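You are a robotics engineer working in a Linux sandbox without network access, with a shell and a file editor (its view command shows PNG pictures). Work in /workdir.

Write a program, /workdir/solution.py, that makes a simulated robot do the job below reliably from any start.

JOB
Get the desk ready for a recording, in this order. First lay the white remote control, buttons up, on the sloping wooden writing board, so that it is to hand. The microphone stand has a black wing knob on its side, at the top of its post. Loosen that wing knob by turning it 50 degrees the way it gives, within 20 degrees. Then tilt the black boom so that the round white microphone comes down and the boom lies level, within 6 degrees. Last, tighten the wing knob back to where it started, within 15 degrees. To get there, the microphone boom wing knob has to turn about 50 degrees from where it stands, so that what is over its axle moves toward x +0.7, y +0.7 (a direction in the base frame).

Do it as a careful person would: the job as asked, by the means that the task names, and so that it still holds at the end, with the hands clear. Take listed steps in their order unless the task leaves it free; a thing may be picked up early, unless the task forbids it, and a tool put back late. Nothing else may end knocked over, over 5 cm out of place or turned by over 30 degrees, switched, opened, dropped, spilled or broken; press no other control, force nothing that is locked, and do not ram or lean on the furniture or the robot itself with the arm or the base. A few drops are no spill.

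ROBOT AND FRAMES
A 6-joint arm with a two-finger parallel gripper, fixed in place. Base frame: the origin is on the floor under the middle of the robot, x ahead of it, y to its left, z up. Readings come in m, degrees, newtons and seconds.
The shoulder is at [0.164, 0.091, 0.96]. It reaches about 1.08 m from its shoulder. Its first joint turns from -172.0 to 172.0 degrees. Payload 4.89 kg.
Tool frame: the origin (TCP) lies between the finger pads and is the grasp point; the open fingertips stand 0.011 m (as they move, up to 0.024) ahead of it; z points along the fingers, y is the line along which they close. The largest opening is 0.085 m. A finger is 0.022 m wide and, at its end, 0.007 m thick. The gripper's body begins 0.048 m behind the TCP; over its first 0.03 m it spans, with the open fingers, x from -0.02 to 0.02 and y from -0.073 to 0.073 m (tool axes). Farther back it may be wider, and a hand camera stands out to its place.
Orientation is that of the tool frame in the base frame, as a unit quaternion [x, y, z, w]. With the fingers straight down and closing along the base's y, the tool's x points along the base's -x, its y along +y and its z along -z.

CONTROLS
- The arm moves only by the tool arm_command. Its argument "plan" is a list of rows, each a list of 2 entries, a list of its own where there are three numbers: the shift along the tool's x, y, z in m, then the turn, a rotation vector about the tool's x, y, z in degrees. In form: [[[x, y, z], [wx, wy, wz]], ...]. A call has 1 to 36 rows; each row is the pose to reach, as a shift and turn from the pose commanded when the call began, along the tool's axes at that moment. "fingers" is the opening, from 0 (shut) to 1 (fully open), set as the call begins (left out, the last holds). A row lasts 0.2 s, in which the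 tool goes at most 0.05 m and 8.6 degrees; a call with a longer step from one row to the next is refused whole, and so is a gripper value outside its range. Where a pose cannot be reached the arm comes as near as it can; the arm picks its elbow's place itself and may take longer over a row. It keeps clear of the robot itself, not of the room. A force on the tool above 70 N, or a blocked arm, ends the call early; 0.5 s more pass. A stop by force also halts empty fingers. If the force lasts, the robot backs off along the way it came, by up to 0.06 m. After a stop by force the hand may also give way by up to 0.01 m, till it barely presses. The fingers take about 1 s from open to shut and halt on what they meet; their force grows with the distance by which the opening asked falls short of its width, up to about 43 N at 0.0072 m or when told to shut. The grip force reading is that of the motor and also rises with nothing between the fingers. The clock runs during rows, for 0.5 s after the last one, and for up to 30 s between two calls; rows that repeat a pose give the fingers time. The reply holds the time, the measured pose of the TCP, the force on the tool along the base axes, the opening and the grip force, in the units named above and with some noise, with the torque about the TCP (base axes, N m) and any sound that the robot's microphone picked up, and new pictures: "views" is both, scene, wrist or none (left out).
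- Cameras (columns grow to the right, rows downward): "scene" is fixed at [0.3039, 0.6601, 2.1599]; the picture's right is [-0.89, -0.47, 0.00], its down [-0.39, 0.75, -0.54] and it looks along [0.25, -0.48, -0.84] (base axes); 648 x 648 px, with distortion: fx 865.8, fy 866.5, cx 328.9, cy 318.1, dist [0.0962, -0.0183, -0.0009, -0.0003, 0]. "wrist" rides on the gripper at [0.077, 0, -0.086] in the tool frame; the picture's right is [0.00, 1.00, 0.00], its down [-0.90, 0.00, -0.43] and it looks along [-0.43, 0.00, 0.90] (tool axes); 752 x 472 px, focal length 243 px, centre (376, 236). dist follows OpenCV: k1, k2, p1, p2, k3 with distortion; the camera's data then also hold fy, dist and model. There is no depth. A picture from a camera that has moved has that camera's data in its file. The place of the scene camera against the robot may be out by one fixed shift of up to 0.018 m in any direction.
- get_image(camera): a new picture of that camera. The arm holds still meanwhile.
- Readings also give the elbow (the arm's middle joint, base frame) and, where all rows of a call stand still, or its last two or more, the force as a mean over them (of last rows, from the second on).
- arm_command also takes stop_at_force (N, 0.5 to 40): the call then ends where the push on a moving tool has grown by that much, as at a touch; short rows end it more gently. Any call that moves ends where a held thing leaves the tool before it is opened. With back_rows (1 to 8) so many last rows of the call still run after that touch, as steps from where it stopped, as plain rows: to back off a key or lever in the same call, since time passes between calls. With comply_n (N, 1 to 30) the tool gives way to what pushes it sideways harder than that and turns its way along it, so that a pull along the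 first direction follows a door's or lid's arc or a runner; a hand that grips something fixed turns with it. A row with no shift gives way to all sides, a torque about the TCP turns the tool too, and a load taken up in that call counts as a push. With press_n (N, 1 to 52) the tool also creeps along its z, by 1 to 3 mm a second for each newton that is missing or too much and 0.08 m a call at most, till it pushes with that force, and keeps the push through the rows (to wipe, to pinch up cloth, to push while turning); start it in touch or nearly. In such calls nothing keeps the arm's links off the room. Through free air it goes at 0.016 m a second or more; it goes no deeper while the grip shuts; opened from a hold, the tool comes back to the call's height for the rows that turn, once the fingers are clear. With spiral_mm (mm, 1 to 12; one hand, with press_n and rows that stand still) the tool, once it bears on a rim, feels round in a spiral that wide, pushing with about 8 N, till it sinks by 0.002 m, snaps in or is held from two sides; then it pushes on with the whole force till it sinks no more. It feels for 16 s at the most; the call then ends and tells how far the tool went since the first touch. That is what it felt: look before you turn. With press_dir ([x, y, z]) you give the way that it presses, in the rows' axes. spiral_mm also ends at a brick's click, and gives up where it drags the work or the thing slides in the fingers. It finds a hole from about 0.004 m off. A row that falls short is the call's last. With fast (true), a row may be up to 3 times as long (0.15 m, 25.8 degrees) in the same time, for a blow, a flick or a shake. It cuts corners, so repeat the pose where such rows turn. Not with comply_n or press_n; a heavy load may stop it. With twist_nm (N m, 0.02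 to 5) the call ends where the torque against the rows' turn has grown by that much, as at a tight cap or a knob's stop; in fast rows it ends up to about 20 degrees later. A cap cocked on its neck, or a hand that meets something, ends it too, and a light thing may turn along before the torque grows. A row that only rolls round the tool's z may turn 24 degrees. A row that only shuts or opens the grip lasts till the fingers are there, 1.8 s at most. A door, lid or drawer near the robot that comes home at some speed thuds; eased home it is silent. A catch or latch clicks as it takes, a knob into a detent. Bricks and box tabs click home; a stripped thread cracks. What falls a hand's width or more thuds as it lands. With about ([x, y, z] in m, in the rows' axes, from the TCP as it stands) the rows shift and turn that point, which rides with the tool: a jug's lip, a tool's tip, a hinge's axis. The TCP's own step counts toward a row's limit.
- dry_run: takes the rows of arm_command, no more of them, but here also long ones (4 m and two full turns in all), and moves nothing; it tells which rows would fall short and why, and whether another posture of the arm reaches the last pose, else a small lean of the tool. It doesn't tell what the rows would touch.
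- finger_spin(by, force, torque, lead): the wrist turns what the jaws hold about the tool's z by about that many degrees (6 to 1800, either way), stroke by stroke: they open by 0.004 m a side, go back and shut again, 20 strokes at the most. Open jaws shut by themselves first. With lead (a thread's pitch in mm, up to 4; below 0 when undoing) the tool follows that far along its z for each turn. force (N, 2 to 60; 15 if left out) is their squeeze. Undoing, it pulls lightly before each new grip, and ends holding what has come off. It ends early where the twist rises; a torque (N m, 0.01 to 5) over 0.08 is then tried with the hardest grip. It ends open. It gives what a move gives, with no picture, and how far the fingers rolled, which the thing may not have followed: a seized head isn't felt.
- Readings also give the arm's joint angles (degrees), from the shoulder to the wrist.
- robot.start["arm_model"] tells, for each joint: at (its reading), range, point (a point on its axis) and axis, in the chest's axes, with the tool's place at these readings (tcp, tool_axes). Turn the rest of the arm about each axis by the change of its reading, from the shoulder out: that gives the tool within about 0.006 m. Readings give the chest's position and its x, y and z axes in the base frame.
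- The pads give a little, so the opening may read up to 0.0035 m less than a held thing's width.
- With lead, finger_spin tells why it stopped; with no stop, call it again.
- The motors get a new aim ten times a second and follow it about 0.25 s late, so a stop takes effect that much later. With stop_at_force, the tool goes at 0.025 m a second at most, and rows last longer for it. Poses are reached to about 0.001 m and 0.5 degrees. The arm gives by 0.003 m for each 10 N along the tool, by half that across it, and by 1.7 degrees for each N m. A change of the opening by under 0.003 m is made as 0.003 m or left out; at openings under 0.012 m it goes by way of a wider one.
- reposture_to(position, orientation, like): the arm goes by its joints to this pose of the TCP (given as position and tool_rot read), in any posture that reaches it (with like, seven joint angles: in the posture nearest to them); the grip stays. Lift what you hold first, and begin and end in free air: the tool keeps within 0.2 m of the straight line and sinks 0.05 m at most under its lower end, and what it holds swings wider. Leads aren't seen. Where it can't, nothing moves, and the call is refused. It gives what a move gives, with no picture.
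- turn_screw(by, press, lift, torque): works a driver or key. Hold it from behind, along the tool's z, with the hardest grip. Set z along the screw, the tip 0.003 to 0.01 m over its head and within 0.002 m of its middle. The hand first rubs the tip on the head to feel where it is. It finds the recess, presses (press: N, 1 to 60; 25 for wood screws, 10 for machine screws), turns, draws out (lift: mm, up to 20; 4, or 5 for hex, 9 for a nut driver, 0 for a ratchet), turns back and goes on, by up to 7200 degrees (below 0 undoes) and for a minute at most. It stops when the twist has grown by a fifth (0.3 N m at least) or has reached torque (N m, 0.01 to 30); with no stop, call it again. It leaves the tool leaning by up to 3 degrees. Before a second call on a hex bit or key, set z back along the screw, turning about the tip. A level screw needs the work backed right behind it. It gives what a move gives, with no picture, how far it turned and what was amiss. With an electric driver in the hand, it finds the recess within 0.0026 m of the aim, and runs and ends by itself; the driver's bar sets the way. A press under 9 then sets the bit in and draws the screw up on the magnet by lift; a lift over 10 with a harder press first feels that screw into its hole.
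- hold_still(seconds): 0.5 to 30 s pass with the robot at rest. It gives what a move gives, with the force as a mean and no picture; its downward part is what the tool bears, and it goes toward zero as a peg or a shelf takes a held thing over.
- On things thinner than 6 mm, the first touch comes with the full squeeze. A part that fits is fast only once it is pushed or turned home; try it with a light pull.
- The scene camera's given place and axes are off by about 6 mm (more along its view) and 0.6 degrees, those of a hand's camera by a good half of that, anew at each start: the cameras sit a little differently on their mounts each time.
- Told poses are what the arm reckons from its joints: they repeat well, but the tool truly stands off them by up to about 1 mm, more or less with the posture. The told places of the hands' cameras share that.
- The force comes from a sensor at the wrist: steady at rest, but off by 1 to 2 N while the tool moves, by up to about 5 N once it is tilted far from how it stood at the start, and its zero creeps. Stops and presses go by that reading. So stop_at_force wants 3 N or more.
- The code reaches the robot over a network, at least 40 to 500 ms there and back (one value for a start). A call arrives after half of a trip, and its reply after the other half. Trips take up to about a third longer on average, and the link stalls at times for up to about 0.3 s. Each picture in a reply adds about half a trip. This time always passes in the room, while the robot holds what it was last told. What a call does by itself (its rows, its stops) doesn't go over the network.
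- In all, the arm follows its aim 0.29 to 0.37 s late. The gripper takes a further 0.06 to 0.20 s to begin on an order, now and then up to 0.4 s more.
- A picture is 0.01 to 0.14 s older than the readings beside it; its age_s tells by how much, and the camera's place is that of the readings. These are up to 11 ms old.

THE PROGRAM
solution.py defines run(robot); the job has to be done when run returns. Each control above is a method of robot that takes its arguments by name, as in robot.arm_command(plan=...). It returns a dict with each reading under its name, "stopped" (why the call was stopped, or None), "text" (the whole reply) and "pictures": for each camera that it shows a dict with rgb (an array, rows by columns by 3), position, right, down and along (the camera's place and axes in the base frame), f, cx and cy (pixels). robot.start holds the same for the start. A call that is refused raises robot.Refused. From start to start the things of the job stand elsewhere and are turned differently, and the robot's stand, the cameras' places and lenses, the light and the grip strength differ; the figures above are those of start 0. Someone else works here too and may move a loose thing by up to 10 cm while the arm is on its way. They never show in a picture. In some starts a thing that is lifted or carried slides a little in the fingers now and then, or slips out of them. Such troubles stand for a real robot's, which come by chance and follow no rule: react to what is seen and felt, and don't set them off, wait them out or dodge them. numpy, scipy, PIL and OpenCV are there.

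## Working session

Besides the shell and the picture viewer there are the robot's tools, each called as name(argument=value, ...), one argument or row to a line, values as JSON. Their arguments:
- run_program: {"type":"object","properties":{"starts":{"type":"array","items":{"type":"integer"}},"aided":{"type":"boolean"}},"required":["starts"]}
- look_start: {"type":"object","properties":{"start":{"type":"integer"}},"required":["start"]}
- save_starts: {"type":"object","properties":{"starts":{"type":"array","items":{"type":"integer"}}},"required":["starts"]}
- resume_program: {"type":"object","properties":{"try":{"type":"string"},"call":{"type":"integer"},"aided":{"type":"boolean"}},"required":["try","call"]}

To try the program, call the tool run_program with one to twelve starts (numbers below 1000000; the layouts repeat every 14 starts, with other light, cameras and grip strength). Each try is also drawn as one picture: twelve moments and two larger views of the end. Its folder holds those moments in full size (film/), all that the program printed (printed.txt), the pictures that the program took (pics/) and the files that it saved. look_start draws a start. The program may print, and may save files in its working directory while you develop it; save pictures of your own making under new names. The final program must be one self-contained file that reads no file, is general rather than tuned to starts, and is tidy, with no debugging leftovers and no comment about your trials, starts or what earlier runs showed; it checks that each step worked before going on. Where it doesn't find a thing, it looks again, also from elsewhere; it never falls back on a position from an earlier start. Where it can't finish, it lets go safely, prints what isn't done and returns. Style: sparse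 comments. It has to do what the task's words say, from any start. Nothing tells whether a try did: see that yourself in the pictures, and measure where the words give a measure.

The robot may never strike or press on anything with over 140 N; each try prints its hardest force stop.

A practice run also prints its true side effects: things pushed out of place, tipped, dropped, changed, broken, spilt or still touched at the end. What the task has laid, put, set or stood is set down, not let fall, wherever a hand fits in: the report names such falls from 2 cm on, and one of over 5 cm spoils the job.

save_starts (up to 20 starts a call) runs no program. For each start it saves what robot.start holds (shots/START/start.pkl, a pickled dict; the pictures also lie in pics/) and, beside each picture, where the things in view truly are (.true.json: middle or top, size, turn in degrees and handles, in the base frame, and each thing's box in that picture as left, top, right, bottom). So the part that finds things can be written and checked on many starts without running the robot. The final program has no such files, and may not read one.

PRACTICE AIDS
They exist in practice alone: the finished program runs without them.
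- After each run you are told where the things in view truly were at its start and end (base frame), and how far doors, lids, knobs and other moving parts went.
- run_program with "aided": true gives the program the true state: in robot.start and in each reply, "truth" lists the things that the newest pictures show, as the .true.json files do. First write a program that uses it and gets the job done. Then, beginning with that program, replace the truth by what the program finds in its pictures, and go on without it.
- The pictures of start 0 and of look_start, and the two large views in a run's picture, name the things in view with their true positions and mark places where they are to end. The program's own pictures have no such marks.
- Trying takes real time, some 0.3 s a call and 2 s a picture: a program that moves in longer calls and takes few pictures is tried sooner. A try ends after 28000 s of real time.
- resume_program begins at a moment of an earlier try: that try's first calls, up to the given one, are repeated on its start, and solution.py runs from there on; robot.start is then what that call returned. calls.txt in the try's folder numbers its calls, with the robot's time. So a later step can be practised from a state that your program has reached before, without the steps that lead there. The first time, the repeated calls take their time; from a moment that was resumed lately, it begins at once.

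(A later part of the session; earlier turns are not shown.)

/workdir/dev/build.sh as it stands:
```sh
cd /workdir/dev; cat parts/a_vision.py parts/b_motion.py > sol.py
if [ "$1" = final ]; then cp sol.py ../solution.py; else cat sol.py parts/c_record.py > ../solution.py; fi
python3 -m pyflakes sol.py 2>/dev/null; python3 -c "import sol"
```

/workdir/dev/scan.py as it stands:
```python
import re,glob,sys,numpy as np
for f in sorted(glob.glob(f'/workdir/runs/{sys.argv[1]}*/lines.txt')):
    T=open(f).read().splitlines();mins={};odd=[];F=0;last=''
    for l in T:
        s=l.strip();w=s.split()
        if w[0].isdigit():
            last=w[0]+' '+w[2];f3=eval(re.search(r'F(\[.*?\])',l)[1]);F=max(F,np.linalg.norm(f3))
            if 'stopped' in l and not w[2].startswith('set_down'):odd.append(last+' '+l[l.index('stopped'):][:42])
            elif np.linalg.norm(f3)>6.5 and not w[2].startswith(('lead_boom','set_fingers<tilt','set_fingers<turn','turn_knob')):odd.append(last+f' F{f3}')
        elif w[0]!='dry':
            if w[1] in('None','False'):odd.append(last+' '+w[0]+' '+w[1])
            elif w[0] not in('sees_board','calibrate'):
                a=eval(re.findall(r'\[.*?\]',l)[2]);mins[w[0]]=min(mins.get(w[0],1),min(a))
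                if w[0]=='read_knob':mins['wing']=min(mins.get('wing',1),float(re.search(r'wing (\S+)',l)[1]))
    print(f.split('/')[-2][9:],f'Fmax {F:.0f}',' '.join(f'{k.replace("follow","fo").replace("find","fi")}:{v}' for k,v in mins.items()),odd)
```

run_program(
  starts=[2,3,5,6,10,13],
)

```text
start 2: the program ran to its end; ended at 179 s after 65 calls; force stops 0; side effects: none; picture: runs/021_start2/film.png
truly, at the start (base frame, m): white remote control middle [0.73, -0.051, 0.715], turned 72.0 degrees; wooden writing slope middle [0.963, -0.378, 0.741], turned -50.0 degrees; microphone boom wing knob middle [0.565, 0.249, 0.979], turned to 0.0 degrees (shut 0.0, open 90.0); microphone boom middle [0.603, 0.236, 1.013], turned to 25.0 degrees (shut 0.0, open 35.0)
truly, at the end (base frame, m): white remote control middle [0.926, -0.411, 0.747], turned 40.0 degrees; wooden writing slope middle [0.963, -0.378, 0.741], turned -50.0 degrees; microphone boom wing knob middle [0.565, 0.249, 0.979], turned to 0.9 degrees (shut 0.0, open 90.0); microphone boom middle [0.612, 0.244, 1.003], turned to 1.7 degrees (shut 0.0, open 35.0); microphone boom swivel middle [0.585, 0.229, 0.977], turned to -0.1 degrees (shut 0.0, open 60.0); microphone lead loop middle [0.697, 0.387, 1.0]
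truly, parts that move: microphone boom wing knob turns from 0 (shut) to 90 (open) degrees: 0 at the start, 0 to 49.3 on the way, 0.9 at the end; microphone boom turns from 0 (shut) to 35 (open) degrees: 25 at the start, 1.7 to 25 on the way, 1.7 at the end; microphone boom swivel turns from 0 (shut) to 60 (open) degrees: -0 at the start, -0.1 to -0 on the way, -0.1 at the end; pop filter turns from 0 (shut) to 45 (open) degrees: 0 at the start, 0 to 0 on the way, -0 at the end; microphone turns from 0 (shut) to 30 (open) degrees: -0 at the start, -0.3 to -0 on the way, -0.3 at the end; white remote's mode button slides from 0 (shut) to 1 (open) mm: -0 at the start, -0 to -0 on the way, -0 at the end; white remote's cooler button slides from 0 (shut) to 1 (open) mm: -0 at the start, -0 to -0 on the way, -0 at the end; white remote's warmer button slides from 0 (shut) to 1 (open) mm: -0 at the start, -0 to -0 on the way, -0 at the end
gain 1.52
The remote lies on the board, the boom is level and the knob is tight.

start 3: the program ran to its end; ended at 267 s after 97 calls; force stops 0; side effects: none; picture: runs/021_start3/film.png
truly, at the start (base frame, m): white remote control middle [0.765, -0.016, 0.715], turned 72.0 degrees; wooden writing slope middle [1.038, -0.403, 0.742], turned -65.0 degrees; microphone boom wing knob middle [0.6, 0.285, 0.979], turned to 0.0 degrees (shut 0.0, open 90.0); microphone boom middle [0.639, 0.271, 1.013], turned to 25.0 degrees (shut 0.0, open 35.0); microphone boom swivel middle [0.62, 0.265, 0.977], turned to -0.0 degrees (shut 0.0, open 60.0); microphone lead loop middle [0.715, 0.406, 1.074]; microphone back plug middle [0.735, 0.431, 1.103], turned -45.0 degrees; microphone middle [0.774, 0.393, 1.117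], turned to -0.0 degrees (shut 0.0, open 30.0); pop filter middle [0.812, 0.345, 1.127], turned to 0.0 degrees (shut 0.0, open 45.0)
truly, at the end (base frame, m): white remote control middle [0.974, -0.412, 0.745], turned 26.0 degrees; wooden writing slope middle [1.038, -0.403, 0.742], turned -65.0 degrees; microphone boom wing knob middle [0.6, 0.285, 0.979], turned to 0.0 degrees (shut 0.0, open 90.0); microphone boom middle [0.648, 0.28, 1.003], turned to 0.6 degrees (shut 0.0, open 35.0); microphone boom swivel middle [0.62, 0.265, 0.977], turned to -0.1 degrees (shut 0.0, open 60.0)
truly, parts that move: microphone boom wing knob turns from 0 (shut) to 90 (open) degrees: 0 at the start, 0 to 49 on the way, 0 at the end; microphone boom turns from 0 (shut) to 35 (open) degrees: 25 at the start, 0.6 to 25 on the way, 0.6 at the end; microphone boom swivel turns from 0 (shut) to 60 (open) degrees: -0 at the start, -0.2 to 0.1 on the way, -0.1 at the end; microphone turns from 0 (shut) to 30 (open) degrees: -0 at the start, -0.4 to -0 on the way, -0.4 at the end; pop filter turns from 0 (shut) to 45 (open) degrees: 0 at the start, 0 to 0 on the way, 0 at the end; white remote's mode button slides from 0 (shut) to 1 (open) mm: -0 at the start, -0 to -0 on the way, -0 at the end; white remote's warmer button slides from 0 (shut) to 1 (open) mm: -0 at the start, -0 to -0 on the way, -0 at the end; white remote's cooler button slides from 0 (shut) to 1 (open) mm: -0 at the start, -0 to -0 on the way, -0 at the end
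gain 1.47
The remote lies on the board, the boom is level and the knob is tight.

start 5: the program ran to its end; ended at 186 s after 72 calls; force stops 0; side effects: none; picture: runs/021_start5/film.png
truly, at the start (base frame, m): white remote control middle [0.73, 0.02, 0.715], turned 72.0 degrees; wooden writing slope middle [0.956, -0.323, 0.741], turned -35.0 degrees; microphone boom wing knob middle [0.565, 0.32, 0.979], turned to 0.0 degrees (shut 0.0, open 90.0); microphone boom middle [0.603, 0.306, 1.013], turned to 25.0 degrees (shut 0.0, open 35.0); microphone boom swivel middle [0.585, 0.3, 0.977], turned to -0.0 degrees (shut 0.0, open 60.0); microphone lead loop middle [0.679, 0.441, 1.074]; microphone back plug middle [0.699, 0.467, 1.103], turned -45.0 degrees; microphone middle [0.738, 0.429, 1.117], turned to -0.0 degrees (shut 0.0, open 30.0)
truly, at the end (base frame, m): white remote control middle [0.922, -0.363, 0.746], turned 54.0 degrees; wooden writing slope middle [0.956, -0.323, 0.741], turned -35.0 degrees; microphone boom wing knob middle [0.565, 0.32, 0.979], turned to 0.0 degrees (shut 0.0, open 90.0); microphone boom middle [0.612, 0.315, 1.003], turned to 0.9 degrees (shut 0.0, open 35.0); microphone boom swivel middle [0.585, 0.3, 0.977], turned to -0.1 degrees (shut 0.0, open 60.0)
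truly, parts that move: microphone boom wing knob turns from 0 (shut) to 90 (open) degrees: 0 at the start, 0 to 48.8 on the way, 0 at the end; microphone boom turns from 0 (shut) to 35 (open) degrees: 25 at the start, 0.9 to 25 on the way, 0.9 at the end; microphone boom swivel turns from 0 (shut) to 60 (open) degrees: -0 at the start, -0.4 to -0 on the way, -0.1 at the end; microphone turns from 0 (shut) to 30 (open) degrees: -0 at the start, -0.3 to -0 on the way, -0.3 at the end; pop filter turns from 0 (shut) to 45 (open) degrees: 0 at the start, 0 to 0 on the way, 0 at the end; white remote's mode button slides from 0 (shut) to 1 (open) mm: -0 at the start, -0 to -0 on the way, -0 at the end; white remote's cooler button slides from 0 (shut) to 1 (open) mm: -0 at the start, -0 to -0 on the way, -0 at the end; white remote's warmer button slides from 0 (shut) to 1 (open) mm: -0 at the start, -0 to -0 on the way, -0 at the end
gain 1.19
The remote lies on the board, the boom is level and the knob is tight.

start 6: the program ran to its end; ended at 185 s after 69 calls; force stops 0; side effects: none; picture: runs/021_start6/film.png
truly, at the start (base frame, m): white remote control middle [0.765, 0.055, 0.715], turned 72.0 degrees; wooden writing slope middle [0.941, -0.23, 0.741], turned -51.0 degrees; microphone boom wing knob middle [0.6, 0.356, 0.979], turned to 0.0 degrees (shut 0.0, open 90.0); microphone boom middle [0.639, 0.342, 1.013], turned to 25.0 degrees (shut 0.0, open 35.0)
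truly, at the end (base frame, m): white remote control middle [0.9, -0.266, 0.746], turned 40.0 degrees; wooden writing slope middle [0.941, -0.23, 0.741], turned -51.0 degrees; microphone boom wing knob middle [0.6, 0.356, 0.979], turned to 2.0 degrees (shut 0.0, open 90.0); microphone boom middle [0.647, 0.351, 1.003], turned to 0.4 degrees (shut 0.0, open 35.0); microphone boom swivel middle [0.62, 0.336, 0.977], turned to -0.2 degrees (shut 0.0, open 60.0)
truly, parts that move: microphone boom wing knob turns from 0 (shut) to 90 (open) degrees: 0 at the start, 0 to 49.7 on the way, 2 at the end; microphone boom turns from 0 (shut) to 35 (open) degrees: 25 at the start, 0.4 to 25 on the way, 0.4 at the end; microphone boom swivel turns from 0 (shut) to 60 (open) degrees: -0 at the start, -0.4 to -0 on the way, -0.2 at the end; white remote's mode button slides from 0 (shut) to 1 (open) mm: -0 at the start, -0 to -0 on the way, -0 at the end; white remote's cooler button slides from 0 (shut) to 1 (open) mm: -0 at the start, -0 to -0 on the way, -0 at the end; white remote's warmer button slides from 0 (shut) to 1 (open) mm: -0 at the start, -0 to -0 on the way, -0 at the end; white remote's on button slides from 0 (shut) to 1 (open) mm: -0 at the start, -0 to -0 on the way, -0 at the end; desk slides from 0 (shut) to 320 (open) mm: -0 at the start, -0 to -0 on the way, -0 at the end
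gain 1.54
The remote lies on the board, the boom is level and the knob is tight.

start 10: the program ran to its end; ended at 178 s after 70 calls; force stops 0; side effects: none; picture: runs/021_start10/film.png
truly, at the start (base frame, m): white remote control middle [0.801, 0.02, 0.715], turned 72.0 degrees; wooden writing slope middle [1.075, -0.366, 0.741], turned -45.0 degrees; microphone boom wing knob middle [0.635, 0.32, 0.979], turned to 0.0 degrees (shut 0.0, open 90.0); microphone boom middle [0.674, 0.306, 1.013], turned to 25.0 degrees (shut 0.0, open 35.0); microphone boom swivel middle [0.656, 0.3, 0.977], turned to -0.0 degrees (shut 0.0, open 60.0); microphone lead loop middle [0.75, 0.441, 1.074]
truly, at the end (base frame, m): white remote control middle [0.993, -0.382, 0.743], turned 45.0 degrees; wooden writing slope middle [1.075, -0.366, 0.741], turned -45.0 degrees; microphone boom wing knob middle [0.635, 0.32, 0.979], turned to 2.7 degrees (shut 0.0, open 90.0); microphone boom middle [0.683, 0.315, 1.003], turned to 0.6 degrees (shut 0.0, open 35.0)
truly, parts that move: microphone boom wing knob turns from 0 (shut) to 90 (open) degrees: 0 at the start, 0 to 50 on the way, 2.7 at the end; microphone boom turns from 0 (shut) to 35 (open) degrees: 25 at the start, 0.6 to 25 on the way, 0.6 at the end; microphone boom swivel turns from 0 (shut) to 60 (open) degrees: -0 at the start, -0.4 to -0 on the way, -0.3 at the end; white remote's mode button slides from 0 (shut) to 1 (open) mm: -0 at the start, -0 to -0 on the way, -0 at the end; white remote's warmer button slides from 0 (shut) to 1 (open) mm: -0 at the start, -0 to -0 on the way, -0 at the end; white remote's cooler button slides from 0 (shut) to 1 (open) mm: -0 at the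 start, -0 to -0 on the way, -0 at the end; white remote's on button slides from 0 (shut) to 1 (open) mm: -0 at the start, -0 to -0 on the way, -0 at the end; blue key fob's button slides from 0 (shut) to 4 (open) mm: -0 at the start, -0 to -0 on the way, -0 at the end
gain 1.26
The remote lies on the board, the boom is level and the knob is tight.

start 13: the program ran to its end; ended at 197 s after 76 calls; force stops 0; side effects: none; picture: runs/021_start13/film.png
truly, at the start (base frame, m): white remote control middle [0.73, -0.051, 0.715], turned 72.0 degrees; wooden writing slope middle [0.996, -0.43, 0.741], turned -42.0 degrees; microphone boom wing knob middle [0.565, 0.249, 0.979], turned to 0.0 degrees (shut 0.0, open 90.0); microphone boom middle [0.603, 0.236, 1.013], turned to 25.0 degrees (shut 0.0, open 35.0); microphone boom swivel middle [0.585, 0.229, 0.977], turned to -0.0 degrees (shut 0.0, open 60.0); microphone lead loop middle [0.679, 0.371, 1.074]; microphone back plug middle [0.699, 0.396, 1.103], turned -45.0 degrees; microphone middle [0.738, 0.358, 1.117], turned to -0.0 degrees (shut 0.0, open 30.0); pop filter middle [0.776, 0.31, 1.127], turned to 0.0 degrees (shut 0.0, open 45.0)
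truly, at the end (base frame, m): white remote control middle [0.935, -0.465, 0.743], turned 46.0 degrees; wooden writing slope middle [0.996, -0.43, 0.741], turned -42.0 degrees; microphone boom wing knob middle [0.565, 0.249, 0.979], turned to 1.5 degrees (shut 0.0, open 90.0); microphone boom middle [0.612, 0.245, 1.003], turned to 0.1 degrees (shut 0.0, open 35.0); microphone boom swivel middle [0.585, 0.229, 0.977], turned to 0.0 degrees (shut 0.0, open 60.0)
truly, parts that move: microphone boom wing knob turns from 0 (shut) to 90 (open) degrees: 0 at the start, 0 to 49.8 on the way, 1.5 at the end; microphone boom turns from 0 (shut) to 35 (open) degrees: 25 at the start, 0.1 to 25 on the way, 0.1 at the end; microphone boom swivel turns from 0 (shut) to 60 (open) degrees: -0 at the start, -0 to 0.1 on the way, 0 at the end; microphone turns from 0 (shut) to 30 (open) degrees: -0 at the start, -0.3 to -0 on the way, -0.3 at the end; pop filter turns from 0 (shut) to 45 (open) degrees: 0 at the start, 0 to 0 on the way, -0 at the end; white remote's mode button slides from 0 (shut) to 1 (open) mm: -0 at the start, -0 to -0 on the way, -0 at the end; white remote's cooler button slides from 0 (shut) to 1 (open) mm: -0 at the start, -0 to -0 on the way, -0 at the end; white remote's warmer button slides from 0 (shut) to 1 (open) mm: -0 at the start, -0 to -0 on the way, -0 at the end
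gain 1.3
The remote lies on the board, the boom is level and the knob is tight.
```

```bash
cd /workdir/dev && python3 scan.py 020 | sed -E 's/search<(find_board_and_remote|find_board) //g' | cut -c1-700; sh build.sh
```

```text
151208 Fmax 18 fi_stand:0.81 fi_board:0.51 fi_remote:0.7 fo_remote:0.59 fo_stand:0.44 read_knob:0.52 wing:0.91 ['3 search<survey find_board None', '4 find_board None', '5 find_board None', '21 look_back<lay_remote sees_board False', '24 find_board None', '70 find_board None', '71 find_remote None']
```

```bash
cd /workdir/dev && ls && cat build.sh && wc -l parts/*.py && python3 scan.py 021 | tail -60
```

```text
base.py
build.sh
cases.pkl
collect.py
dims.json
dims_old.json
dr.py
eng.py
fb.npy
kin.py
mkcases.py
model.py
mont.py
o.png
parts
parts_v12
parts_v17
rect.py
rl.py
scan.py
sol.py
t1.py
t10.py
t11.py
t12.py
t13.py
t14.py
t15.py
t16.py
t17.py
t18.py
t19.py
t2.py
t20.py
t21.py
t22.py
t23.py
t24.py
t25.py
t3.py
t4.py
t5.py
t6.py
t7.py
t8.py
t9.py
tb.py
tb2.py
tc.py
tr.py
tv.py
views.py
cd /workdir/dev; cat parts/a_vision.py parts/b_motion.py > sol.py
if [ "$1" = final ]; then cp sol.py ../solution.py; else cat sol.py parts/c_record.py > ../solution.py; fi
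python3 -m pyflakes sol.py 2>/dev/null; python3 -c "import sol"
  479 parts/a_vision.py
  452 parts/b_motion.py
   41 parts/c_record.py
   16 parts/d_drop.py
   29 parts/e_shift.py
   19 parts/f_gain.py
 1036 total
10 Fmax 18 fi_stand:0.84 fi_board:0.44 fi_remote:0.75 fo_remote:0.5 fo_stand:0.49 read_knob:0.54 wing:0.84 ['63 search<find_board find_remote None']
13 Fmax 20 fi_stand:0.8 fi_board:0.46 fi_remote:0.69 fo_remote:0.57 fo_stand:0.5 read_knob:0.51 wing:0.91 ['3 search<survey find_board None', '4 search<find_board find_board None', '20 look_back<lay_remote sees_board False', '23 search<find_board find_board None', '69 search<find_board find_remote None', '70 search<find_board_and_remote find_remote None']
2 Fmax 18 fi_stand:0.78 fi_board:0.59 fi_remote:0.83 fo_remote:0.58 fo_stand:0.53 read_knob:0.55 wing:0.82 []
3 Fmax 17 fi_stand:0.87 fi_board:0.44 fi_remote:0.62 fo_remote:0.54 fo_stand:0.37 read_knob:0.58 wing:0.88 ['8 hop<carry stopped in row 4: the held thing left the ', '11 look_back<lay_remote sees_board False', '19 hop<carry stopped in row 4: the held thing left the ', '22 look_back<lay_remote sees_board False']
5 Fmax 19 fi_stand:0.77 fi_board:0.59 fi_remote:0.82 fo_remote:0.64 fo_stand:0.45 read_knob:0.52 wing:0.87 ['19 look_back<lay_remote sees_board False']
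6 Fmax 17 fi_stand:0.92 fi_board:0.57 fi_remote:0.76 fo_remote:0.57 fo_stand:0.53 read_knob:0.58 wing:0.89 ['17 look_back<lay_remote sees_board False']
```

```bash
cd /workdir/dev && cat parts/a_vision.py
```

```text
"""Lays the remote control on the writing board, then levels the microphone boom.

Things are found by fitting the outlines of simple shapes to the wrist camera's pictures.
Shapes are given in mm, everything else in m and degrees.
"""
import copy
import itertools

import cv2
import numpy as np
from scipy.spatial.transform import Rotation

X, Y, UP = np.eye(3)
STROKE = .085
CAMERA_MOUNT = np.array([.077, 0, -.086])
KNOB_TURN = 50
KNOB_HEADING = 45  # where the top of the knob goes as it is loosened
LOOSE_TOLERANCE, TIGHT_TOLERANCE, LEVEL_TOLERANCE = 17, 13, 5


class Failure(Exception):
    pass


# Geometry

def unit(v):
    return np.asarray(v, float) / np.linalg.norm(v)


def rotation(vector):
    return cv2.Rodrigues(np.radians(np.asarray(vector, float)))[0]


def rotation_vector(matrix):
    return np.degrees(Rotation.from_matrix(matrix).as_rotvec())


def attitude(yaw, pitch=0, roll=0):
    return rotation(UP * yaw) @ rotation(Y * pitch) @ rotation(X * roll)


def angles(matrix):
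    return Rotation.from_matrix(matrix).as_euler('ZYX', degrees=True)


def lean(heading, angle):
    """Fingers down, their tips swung out toward the heading, the camera behind them."""
    return attitude(heading, 180 - angle)


def grid(*axes):
    return np.stack(np.meshgrid(*axes, indexing='ij'), -1).reshape(-1, len(axes))


def span(middle, reach, step):
    n = round(reach / step)
    return middle + step * np.arange(-n, n + 1)


# Shapes

def box(centre, half, radius=0):
    bulge = [unit(d) for d in itertools.product((0, .5, 1), repeat=3) if max(d) == 1]
    corner = np.array(half) - radius + radius * np.array(bulge if radius else bulge[:1])
    return (centre + grid(*[(-1, 1)] * 3)[:, None] * corner).reshape(-1, 3) / 1000


def slab(half, radius, axis, low, high):
    t = np.radians(np.arange(0, 91, 22.5))
    corner = np.array(half) - radius + radius * np.c_[np.cos(t), np.sin(t)]
    rim = (grid((-1, 1), (-1, 1))[:, None] * corner).reshape(-1, 2)
    return np.vstack([np.insert(rim, axis, h, 1) for h in (low, high)]) / 1000


def lathe(axis, *profile):
    t = np.linspace(0, 2 * np.pi, 24, endpoint=False)
    rings = [np.c_[np.full(24, s), r * np.cos(t), r * np.sin(t)] for s, r in profile]
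    return np.roll(np.vstack(rings), axis, 1) / 1000


class Thing:
    """Convex parts at a pose. Each part names the map in which it stands out, if any."""
    shape = []
    maps = []
    merged = True

    def __init__(self, pose):
        self.pose = np.array(pose, float)
        self.place = self.pose[:3]
        self.axes = self.frame()

    def frame(self):
        return attitude(*self.pose[3:6])

    def at(self, point):
        return self.place + np.asarray(point) @ self.axes.T

    def local(self, point):
        return (point - self.place) @ self.axes

    def parts(self):
        return [self.at(part) for part in self.shape]


class Pads(Thing):
    shape = ([slab((10.7, 25), 4.9, 1, s * 42.6, s * 51.4) - UP * .0141 for s in (-1, 1)]
             + [box((0, s * 53, -19), (13, 8, 13)) for s in (-1, 1)]
             + [box((0, s * 47, -38), (14, 6, 13)) for s in (-1, 1)])
    maps = ['dark'] * 2 + [None] * 4
    pairs = np.array([[(x, s * 44, z), (x, s * 41, z)] for s in (-1, 1) for x, z in (
        (-10.7, -18), (-10.7, -10), (-10.7, -2), (-10.7, 5), (-5, 10.9), (0, 10.9), (5, 10.9))]
                     ).transpose(1, 0, 2) / 1000


class Board(Thing):
    """Origin in the middle of the top, x along it, y up the slope."""
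    half = np.array([.2145, .15])
    height = .0415
    slope = 10
    shape = [box((0, 0, -7), (214.5, 150, 7), 2)]
    maps = ['pine']
    rim = np.array([(x, y, 0) for x, y in grid(span(0, 1, .125), span(0, 1, .125))
                    if (abs(x) == 1) != (abs(y) == 1)])
    pairs = rim * [*half, 0] + np.trunc(rim) * [[[-.02]], [[.025]]]

    def covers(self, points, margin):
        return (np.abs(self.local(points)[..., :2]) < self.half + margin).all(-1)

    def level_at(self, points):
        normal = self.axes[:, 2]
        return points[..., 2] - (points - self.place) @ normal / normal[2]


class Remote(Thing):
    """Origin in the middle of the underside, the keypad toward -x."""
    width = .041
    outline = [(-69, 8), (-66, 14.5), (-60, 19), (-52, 20.6), (62, 18.6), (67, 16.5), (69, 12)]
    keypad = -X * .0335
    oval = lathe(2, (15.5, 1)) * [29, 17.3, 1]
    shape = [np.array([(x, s * y, z) for x, y in outline for s in (-1, 1) for z in (11, 14)]) / 1000,
             oval + keypad]
    maps = ['pale', 'keypad']
    merged = False
    pairs = np.array([[(x, s * 9, 15), (x, s * 33, 8)] for x in (-55, -30, 0, 30, 55) for s in (-1, 1)]
                     + [[(s * 57, y, 15), (s * 83, y, 8)] for s in (-1, 1) for y in (-8, 8)]
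                     ).transpose(1, 0, 2) / 1000
    keypad_pairs = oval[::2] * np.array([[[.7, .7, 1]], [[1.4, 1.4, 1]]])
    footprint = grid(span(0, .07, .035), (-.021, .021), (0,))


class Stand(Thing):
    """Pose: pivot, heading, boom tilt, knob angle. x is toward the microphone, y the knob's axle."""
    height = .272
    knob = np.array([0, .0303, 0])
    knob_length = .031
    shaft_origin = np.array([0, -.0017, .0327])
    shaft_axes = attitude(-4.3, -2.2)
    boom = [lathe(0, (-144.7, 4.4), (-142.4, 11.7), (-134.4, 16), (-122, 16), (-100, 14.1), (-70, 9.8)),
            lathe(0, (-70, 7), (118, 7)), box((0, 0, 0), (42, 12.8, 12.9), 3.7),
            lathe(0, (60.5, 13), (73.4, 13)), lathe(2, (0, 5), (25, 5)) + X * .064,
            lathe(0, (118, 11), (200, 11)), box((-1, 0, -18), (17, 6, 10))]
    wing = box((0, 0, 0), (15.5, 5.7, 7.5), 4.1) + knob
    post = [lathe(1, (-12, 15.9), (12, 15.9)), lathe(2, (-70, 9.7), (0, 9.7)),
            lathe(2, (-65.4, 16.4), (-132, 19), (-160, 10.9)), lathe(2, (-245, 11.9), (-160, 11.9)),
            lathe(1, (0, 4), (26, 4)), slab((90, 59), 28, 2, -272, -250) + X * .0254]
    maps = ['dark'] * 4 + [None] * 3 + ['dark'] * 5 + [None] * 2
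    wing_part = 7
    post_pairs = np.array(
        [[(0, 0, z), (35 * x, 35 * y, z)] for z in (-50, -100, -135, -190)
         for x, y in ((1, 0), (-1, 0), (0, 1), (0, -1))]
        + [[(25 + 65 * x, 38 * y, -250), (25 + 112 * x, 80 * y, -265)]
           for x, y in grid((-1, 0, 1), (-1, 0, 1)) if x or y]).transpose(1, 0, 2) / 1000
    boom_pairs = np.array([[(x, 0, 0), (x, s * 32, 0)] for s in (-1, 1)
                           for x in (-130, -110, -85, -55, -25, 25, 67, 125)]).transpose(1, 0, 2) / 1000

    def __init__(self, pose):
        super().__init__(pose)
        self.heading, self.tilt, self.turned = self.pose[3:]
        self.axle = self.axes[:, 1]
        self.shaft = self.axes @ rotation(-Y * self.tilt) @ self.shaft_axes

    def frame(self):
        return attitude(self.pose[3])

    def on_boom(self, points):
        return self.at(rotation(-Y * self.tilt) @ self.shaft_origin) + points @ self.shaft.T

    def parts(self):
        wing = self.wing @ rotation(Y * self.turned).T
        return [self.on_boom(part) for part in self.boom] + [self.at(part) for part in [wing] + self.post]


# Vision

def tool_pose(reply):
    return np.array(reply['position'], float), Rotation.from_quat(reply['tool_rot']).as_matrix()


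class View:
    """A wrist picture as feature maps, scaled so that a clear edge is a step of about 1."""

    def __init__(self, reply):
        picture = reply['pictures']['wrist']
        self.tcp, self.tool = tool_pose(reply)
        self.origin = self.tcp + self.tool @ CAMERA_MOUNT
        self.axes = np.c_[picture['right'], picture['down'], picture['along']]
        self.focal, self.centre = picture['f'], np.array([picture['cx'], picture['cy']])
        r, g, b = cv2.split(cv2.GaussianBlur(np.asarray(picture['rgb'], np.float32), (0, 0), .7))
        grey = (r + g + b) / 3
        yellow = cv2.GaussianBlur(g - (r + b) / 2, (0, 0), .8)
        warmth = cv2.GaussianBlur(r - b, (0, 0), .8)
        hue = np.clip(yellow / (np.abs(warmth) + 20), 0, .3) * np.clip(warmth, 0, 15) / 4.5
        glare = np.clip((g - 238) / 14, 0, 1)
        tint = np.clip((b - 238) / 14, 0, 1) * np.clip((g - r - 4) / 18, 0, 1)  # an overexposed keypad
        self.unmasked = {'dark': -grey / 70, 'ink': -np.log(r + 10) / .7, 'glare': glare, 'tint': tint,
                         'keypad': (120 - r) / 70 + .7 * tint, 'pale': np.maximum(2 * b - r, 0) / 90,
                         'pine': yellow / (grey + 120) / .09 + 1.5 * np.maximum(hue, glare)}
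        hidden = self.gripper_mask(grey.shape, reply['grip_width'])
        self.maps = {name: m if name in Remote.maps else np.where(hidden, np.float32('nan'), m)
                     for name, m in self.unmasked.items()}

    def gripper_mask(self, size, opening):
        def pixels(points):
            return self.project(self.tcp + points @ self.tool.T, np.zeros(6))[0].astype(np.int32)

        mask = np.zeros(size, np.uint8)
        for side in (-1, 1):
            finger = box((0, side * (opening * 500 + 8), -12), (12, 8, 28 if opening > .08 else 36))
            cv2.fillConvexPoly(mask, cv2.convexHull(pixels(finger)), 1)
        mask[pixels(UP * .006)[1] + 25:] = 1
        return cv2.dilate(mask, np.ones((25, 25), np.uint8)) > 0

    def in_tool_frame(self):
        view = copy.copy(self)
        view.origin, view.axes, view.maps = CAMERA_MOUNT, self.tool.T @ self.axes, self.unmasked
        return view

    def project(self, points, mount_error):
        local = ((points - self.origin) @ self.axes - mount_error[:3]) @ rotation(mount_error[3:])
        return self.focal * local[..., :2] / np.maximum(local[..., 2:], 1e-3) + self.centre, local[..., 2]

    def sample(self, name, pixels):
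        """NaN where the picture ends or the gripper is in the way."""
        flat = np.clip(pixels, -9, 9999).astype(np.float32).reshape(len(pixels), -1, 2)
        return cv2.remap(self.maps[name], flat, None, cv2.INTER_LINEAR,
                         borderValue=np.nan).reshape(pixels.shape[:-1])


def outward_normals(polygon):
    sides = np.roll(polygon, -1, 0) - polygon
    lengths = np.linalg.norm(sides, axis=1) + 1e-9
    return np.c_[sides[:, 1], -sides[:, 0]] / lengths[:, None], lengths


class Trace:
    """Points along a thing's outline in one view, each with its distance to the nearest edge."""

    def __init__(self, thing, view, mount_error, radius):
        self.view = view
        hulls, first = {}, 0
        for n, part in enumerate(thing.parts()):
            pixels, depth = view.project(part, mount_error)
            if depth.min() > .015:
                corners = cv2.convexHull(pixels.astype(np.float32), returnPoints=False)[:, 0]
                hulls[n] = corners + first, pixels[corners], *outward_normals(pixels[corners])
            first += len(part)
        rows = [np.zeros((0, 8))]
        for n, (corners, polygon, normals, lengths) in hulls.items():
            if thing.maps[n] is None:
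                continue
            ends = np.cumsum(lengths)
            along = np.arange(.5, ends[-1], max(3, ends[-1] / 400))
            if not len(along):
                continue
            i = np.searchsorted(ends, along)
            j = (i + 1) % len(corners)
            share = 1 - (ends[i] - along) / lengths[i]
            pixels = polygon[i] + share[:, None] * (polygon[j] - polygon[i])
            offset, seen = self.edges(thing.maps[n], pixels, normals[i], radius)
            for m, (_, other, other_normals, _) in hulls.items():
                if thing.merged and m != n:
                    outside = (pixels + 2 * normals[i]) @ other_normals.T - (other * other_normals).sum(1)
                    seen &= outside.max(1) > .5
            glare = view.sample('glare', pixels[:, None] + normals[i, None] * [[-4], [0], [4]]).min(1)
            rows.append(np.c_[np.full(len(i), n), corners[i], corners[j], share, normals[i], offset, glare][seen])
        rows = np.vstack(rows)
        self.part, self.first, self.second = rows[:, :3].T.astype(int)
        self.share, self.normals, self.offset = rows[:, 3:4], rows[:, 4:6], rows[:, 6]
        self.glare = rows[:, 7] > .5

    def edges(self, name, pixels, normals, radius):
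        steps = np.arange(-radius - 2.5, radius + 2.6, .5)
        lines = pixels[:, None] + steps[:, None] * normals[:, None]
        sideways = (normals[:, ::-1] * [-1, 1])[:, None]
        profile = sum(self.view.sample(name, lines + k * sideways) for k in (-1, 0, 1)) / 3
        inside, outside, steps = profile[:, :-10], profile[:, 10:], steps[5:-5]
        drop = np.nan_to_num(profile[:, 3:-7] - profile[:, 7:-3])
        before, here, after = drop[:, :-2], drop[:, 1:-1], drop[:, 2:]
        peak = ((here > .14) & (here >= before) & (here >= after)
                & (inside - outside > .28 * np.abs(outside))[:, 1:-1])
        steps = steps[1:-1]
        merit = np.where(peak, np.sqrt(np.abs(here)) * np.exp(-.5 * (steps / radius) ** 2), 0)
        exact = steps + .25 * np.clip((before - after) / np.minimum(before - 2 * here + after, -1e-6), -1, 1)
        offset = exact[np.arange(len(pixels)), merit.argmax(1)]
        return np.where(peak.any(1), offset, np.nan), np.isfinite(profile).all(1)

    def shifts(self, corners, mount_error):
        first, second = (self.view.project(corners[k], mount_error)[0] for k in (self.first, self.second))
        return ((first + self.share * (second - first)) * self.normals).sum(1)

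    def tally(self, part=None):
        """Points on an edge, and points in all; those lost in glare count for less."""
        hit = np.abs(self.offset) < 1.2
        weight = np.where(self.glare & ~hit, .45, 1)
        mine = slice(None) if part is None else self.part == part
        return hit[mine].sum(), weight[mine].sum()


class Eye:
    """Finds things in views, and learns how the camera really sits on the hand."""

    def __init__(self):
        self.mount_error = np.zeros(6)

    def agreement(self, thing, views, part=None):
        hits, points = np.sum([Trace(thing, v, self.mount_error, 2).tally(part) for v in views], 0)
        return hits / max(points, 15)

    def fit(self, thing, views, spread, radii, mount_spread=(0, 0)):
        """The pose, near that of the thing given, at which its outline lies on the pictures' edges."""
        kind = type(thing)
        prior = np.r_[self.mount_error, thing.pose]
        spread = np.r_[np.repeat(mount_spread, 3), spread]
        probes = np.diag(spread)[spread > 0]
        state = np.zeros(len(probes))
        for radius in radii:
            x = prior + state @ probes
            nearby = [(np.vstack(kind(y[6:]).parts()), y[:6]) for y in [x, *(x + probes / 1000)]]
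            slopes, offsets = [], []
            for view in views:
                trace = Trace(kind(x[6:]), view, x[:6], radius)
                found = np.isfinite(trace.offset)
                shifts = np.array([trace.shifts(*case)[found] for case in nearby])
                slopes.append((shifts[1:] - shifts[0]).T * 1000)
                offsets.append(trace.offset[found])
            slopes, offsets = np.vstack(slopes), np.concatenate(offsets)
            step, scale = np.zeros(len(state)), max(.5, radius / 4)
            for _ in range(6):
                weights = (1 + ((offsets - slopes @ step) / scale) ** 2) ** -1.5 / (2.5 * scale) ** 2
                step = np.linalg.solve(np.eye(len(state)) + slopes.T @ (slopes * weights[:, None]),
                                       slopes.T @ (weights * offsets) - state)
            state += step
        x = prior + state @ probes
        return kind(x[6:]), x[:6]

    def best_fit(self, guesses, views, spread, radii):
        fits = [self.fit(guess, views, spread, radii)[0] for guess in guesses]
        return max(fits, key=lambda thing: self.agreement(thing, views))

    def calibrate(self, views):
        """Learns the mount error from the open fingers; False unless both of them stand out."""
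        views = [view.in_tool_frame() for view in views]
        pads, trials = Pads(np.zeros(6)), []
        self.mount_error = np.zeros(6)
        places = grid(*[span(0, .016, .001)] * 3)
        likely = self.candidates(views, 'ink', Pads.pairs, places, [pads.axes], 3, .005)
        shifts = [-shift @ views[0].axes for shift, _ in likely] + [UP * z for z in (0, -.008, .008)]
        for shift in shifts:
            self.mount_error = np.r_[shift, 0, 0, 0]
            self.mount_error = self.fit(pads, views, np.zeros(6), (10, 8, 6, 4, 3, 2, 2), (.003, .3))[1]
            scores = [max(self.agreement(pads, [view], part) for view in views) for part in (0, 1)]
            trials.append((scores, self.mount_error))
        scores, self.mount_error = max(trials, key=lambda trial: sum(trial[0]))
        return min(scores) > .4 and sum(scores) > 1.1

    def contrast(self, views, name, pairs, places, attitudes):
        """For each attitude and place, how much the inner point of each pair outshines the outer one."""
        scores = np.zeros((len(attitudes), len(places)))
        for (n, axes), view, i in itertools.product(enumerate(attitudes), views, range(0, len(places), 4000)):
            points = places[i:i + 4000, None, None] + pairs @ axes.T
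            values = view.sample(name, view.project(points, self.mount_error)[0])
            scores[n, i:i + 4000] += np.nan_to_num(np.clip(values[:, 0] - values[:, 1], -1, 1)).mean(1)
        return scores / len(views)

    def candidates(self, views, name, pairs, places, attitudes, count, apart=.05):
        scores = self.contrast(views, name, pairs, places, attitudes)
        for _ in range(count if len(places) else 0):
            n, i = np.unravel_index(scores.argmax(), scores.shape)
            yield places[i], attitudes[n]
            scores[:, np.linalg.norm(places - places[i], axis=1) < apart] = -1

    def find_stand(self, views, tilt, turned):
        places = grid(span(.7, .42, .012), span(0, .72, .012), span(1, .1, .02))
        rough = self.contrast(views, 'ink', Stand.post_pairs, places, [attitude(KNOB_HEADING)])[0]
        places = places[np.argsort(-rough)[:3000]]
        boom_pairs = Stand([0, 0, 0, 0, tilt, 0]).on_boom(Stand.boom_pairs)
        pairs = np.concatenate([Stand.post_pairs, boom_pairs], 1)
        attitudes = [attitude(yaw) for yaw in span(KNOB_HEADING, 48, 6)]
        for place, axes in self.candidates(views, 'ink', pairs, places, attitudes, 3):
            guesses = [Stand([*place, yaw, tilt, turned]) for yaw in span(angles(axes)[0], 14, 7)]
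            stand = self.best_fit(guesses, views, (.015, .015, .02, 6, 5, 0), (10, 8, 6, 4, 3, 2, 2))
            if self.agreement(stand, views) > .5:
                return stand
        return None

    def find_board(self, views, desk):
        places = grid(span(.8, .5, .02), span(0, .8, .02), [desk + Board.height])
        attitudes = [attitude(yaw) for yaw in range(0, 180, 6)]
        guesses = [Board([*place, angles(axes)[0] + end, 0, Board.slope])
                   for place, axes in self.candidates(views, 'pine', Board.pairs, places, attitudes, 2)
                   for end in (0, 180)]
        board = self.best_fit(guesses, views, (.03, .03, .001, 6, .3, .5), (14, 12, 9, 6, 4, 3, 2, 2))
        return board if self.agreement(board, views) > .55 else None

    def sees_board(self, view, board):
        board = self.fit(board, [view], (.004, .004, .001, 1, .3, .3), (10, 7, 5, 3, 2))[0]
        return self.agreement(board, [view]) > .8

    def remote_agreement(self, remote, view):
        """Of the body and of the keypad, which shows that the buttons are up."""
        return [self.agreement(remote, [view], part) for part in (0, 1)]

    def find_remote(self, view, desk, board, last=None):
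        """Flat on the desk or the board, or propped on its edge; near where it was last, if that is given."""
        def fits(place, axes, spread, rounds, anchor=(0, 0, 0)):
            radius = view.focal * .012 / np.linalg.norm(place - view.origin)
            for turned in (axes, axes @ attitude(180)):
                remote = Remote([*place - turned @ anchor, *angles(turned)])
                for _ in range(rounds):
                    remote = self.fit(remote, [view], spread, np.geomspace(max(radius, 4), 2, 8).round())[0]
                scores = self.remote_agreement(remote, view)
                if min(scores) > .35 and (last is not None or sum(scores) > 1.2):
                    yield sum(scores) - .1 * rounds, remote

        def flat_fits(name, pairs, places, count, anchor):
            attitudes = [attitude(yaw) for yaw in range(0, 180, 10)]
            for place, axes in self.candidates([view], name, pairs, places, attitudes, count):
                if board.covers(place, 0):
                    axes = board.axes @ attitude(-board.pose[3]) @ axes
                yield from fits(place, axes, (.01, .01, .004, 8, 3, 2), 1, anchor)

        middle, reach = ((.75, 0), (.45, .7)) if last is None else (last.place, (.13, .13))
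        places = grid(span(middle[0], reach[0], .008), span(middle[1], reach[1], .008), [desk])
        edge = places[board.covers(places, .08) & ~board.covers(places, -.02)] + UP * .02
        places[:, 2] = np.where(board.covers(places, 0), board.level_at(places), desk)
        tinted = view.sample('tint', view.project(places + UP * .015, self.mount_error)[0]) > .2
        found = [*flat_fits('pale', Remote.pairs, places, 3, (0, 0, 0)),
                 *flat_fits('tint', Remote.keypad_pairs, places[tinted], 3, Remote.keypad)]
        attitudes = [board.axes @ attitude(yaw, -16) for yaw in range(0, 360, 10)]
        propped = list(self.candidates([view], 'pale', Remote.pairs, edge, attitudes, 2, .012))
        if last is not None and board.covers(last.place, .08):
            propped.append((last.place, last.axes))
        for (place, axes), roll in itertools.product(propped, (0, -10, 10)):
            found += fits(place, axes @ attitude(0, 0, roll), (.01, .01, .01, 8, 8, 8), 2)
        return max(found, key=lambda case: case[0])[1] if found else None

    def follow_remote(self, view, remote):
        """The remote anew, if it has at most slid or swung a little between the fingers."""
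        guesses = [Remote([*remote.place, *angles(remote.axes @ attitude(0, swing))]) for swing in (0, -12, 12)]
        remote = self.best_fit(guesses, [view], (.004, .004, .004, 1.5, 6, 1), (24, 16, 11, 8, 5, 3, 2, 2))
        return remote if min(self.remote_agreement(remote, view)) > .25 else None

    def follow_stand(self, views, stand):
        """The stand anew, or None if the views do not all show it about where it was."""
        refined = Eye()
        stand, refined.mount_error = self.fit(stand, views, (.004, .004, .002, 3, 4, 0),
                                              (14, 10, 8, 5, 3, 2, 2), (.0004, .12))
        if min(refined.agreement(stand, [view]) for view in views) < .3:
            return None
        if len(views) > 3:
            self.mount_error = refined.mount_error
        return stand

    def read_knob(self, views, stand):
        trials = [Stand([*stand.pose[:5], angle]) for angle in span(stand.turned, 88, 8)]
        stand = max(trials, key=lambda s: self.agreement(s, views, Stand.wing_part))
        stand = self.fit(stand, views, (.001, .001, .001, 1, 1, 10), (3, 2, 2))[0]
        return stand if self.agreement(stand, views, Stand.wing_part) > .5 else None
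```

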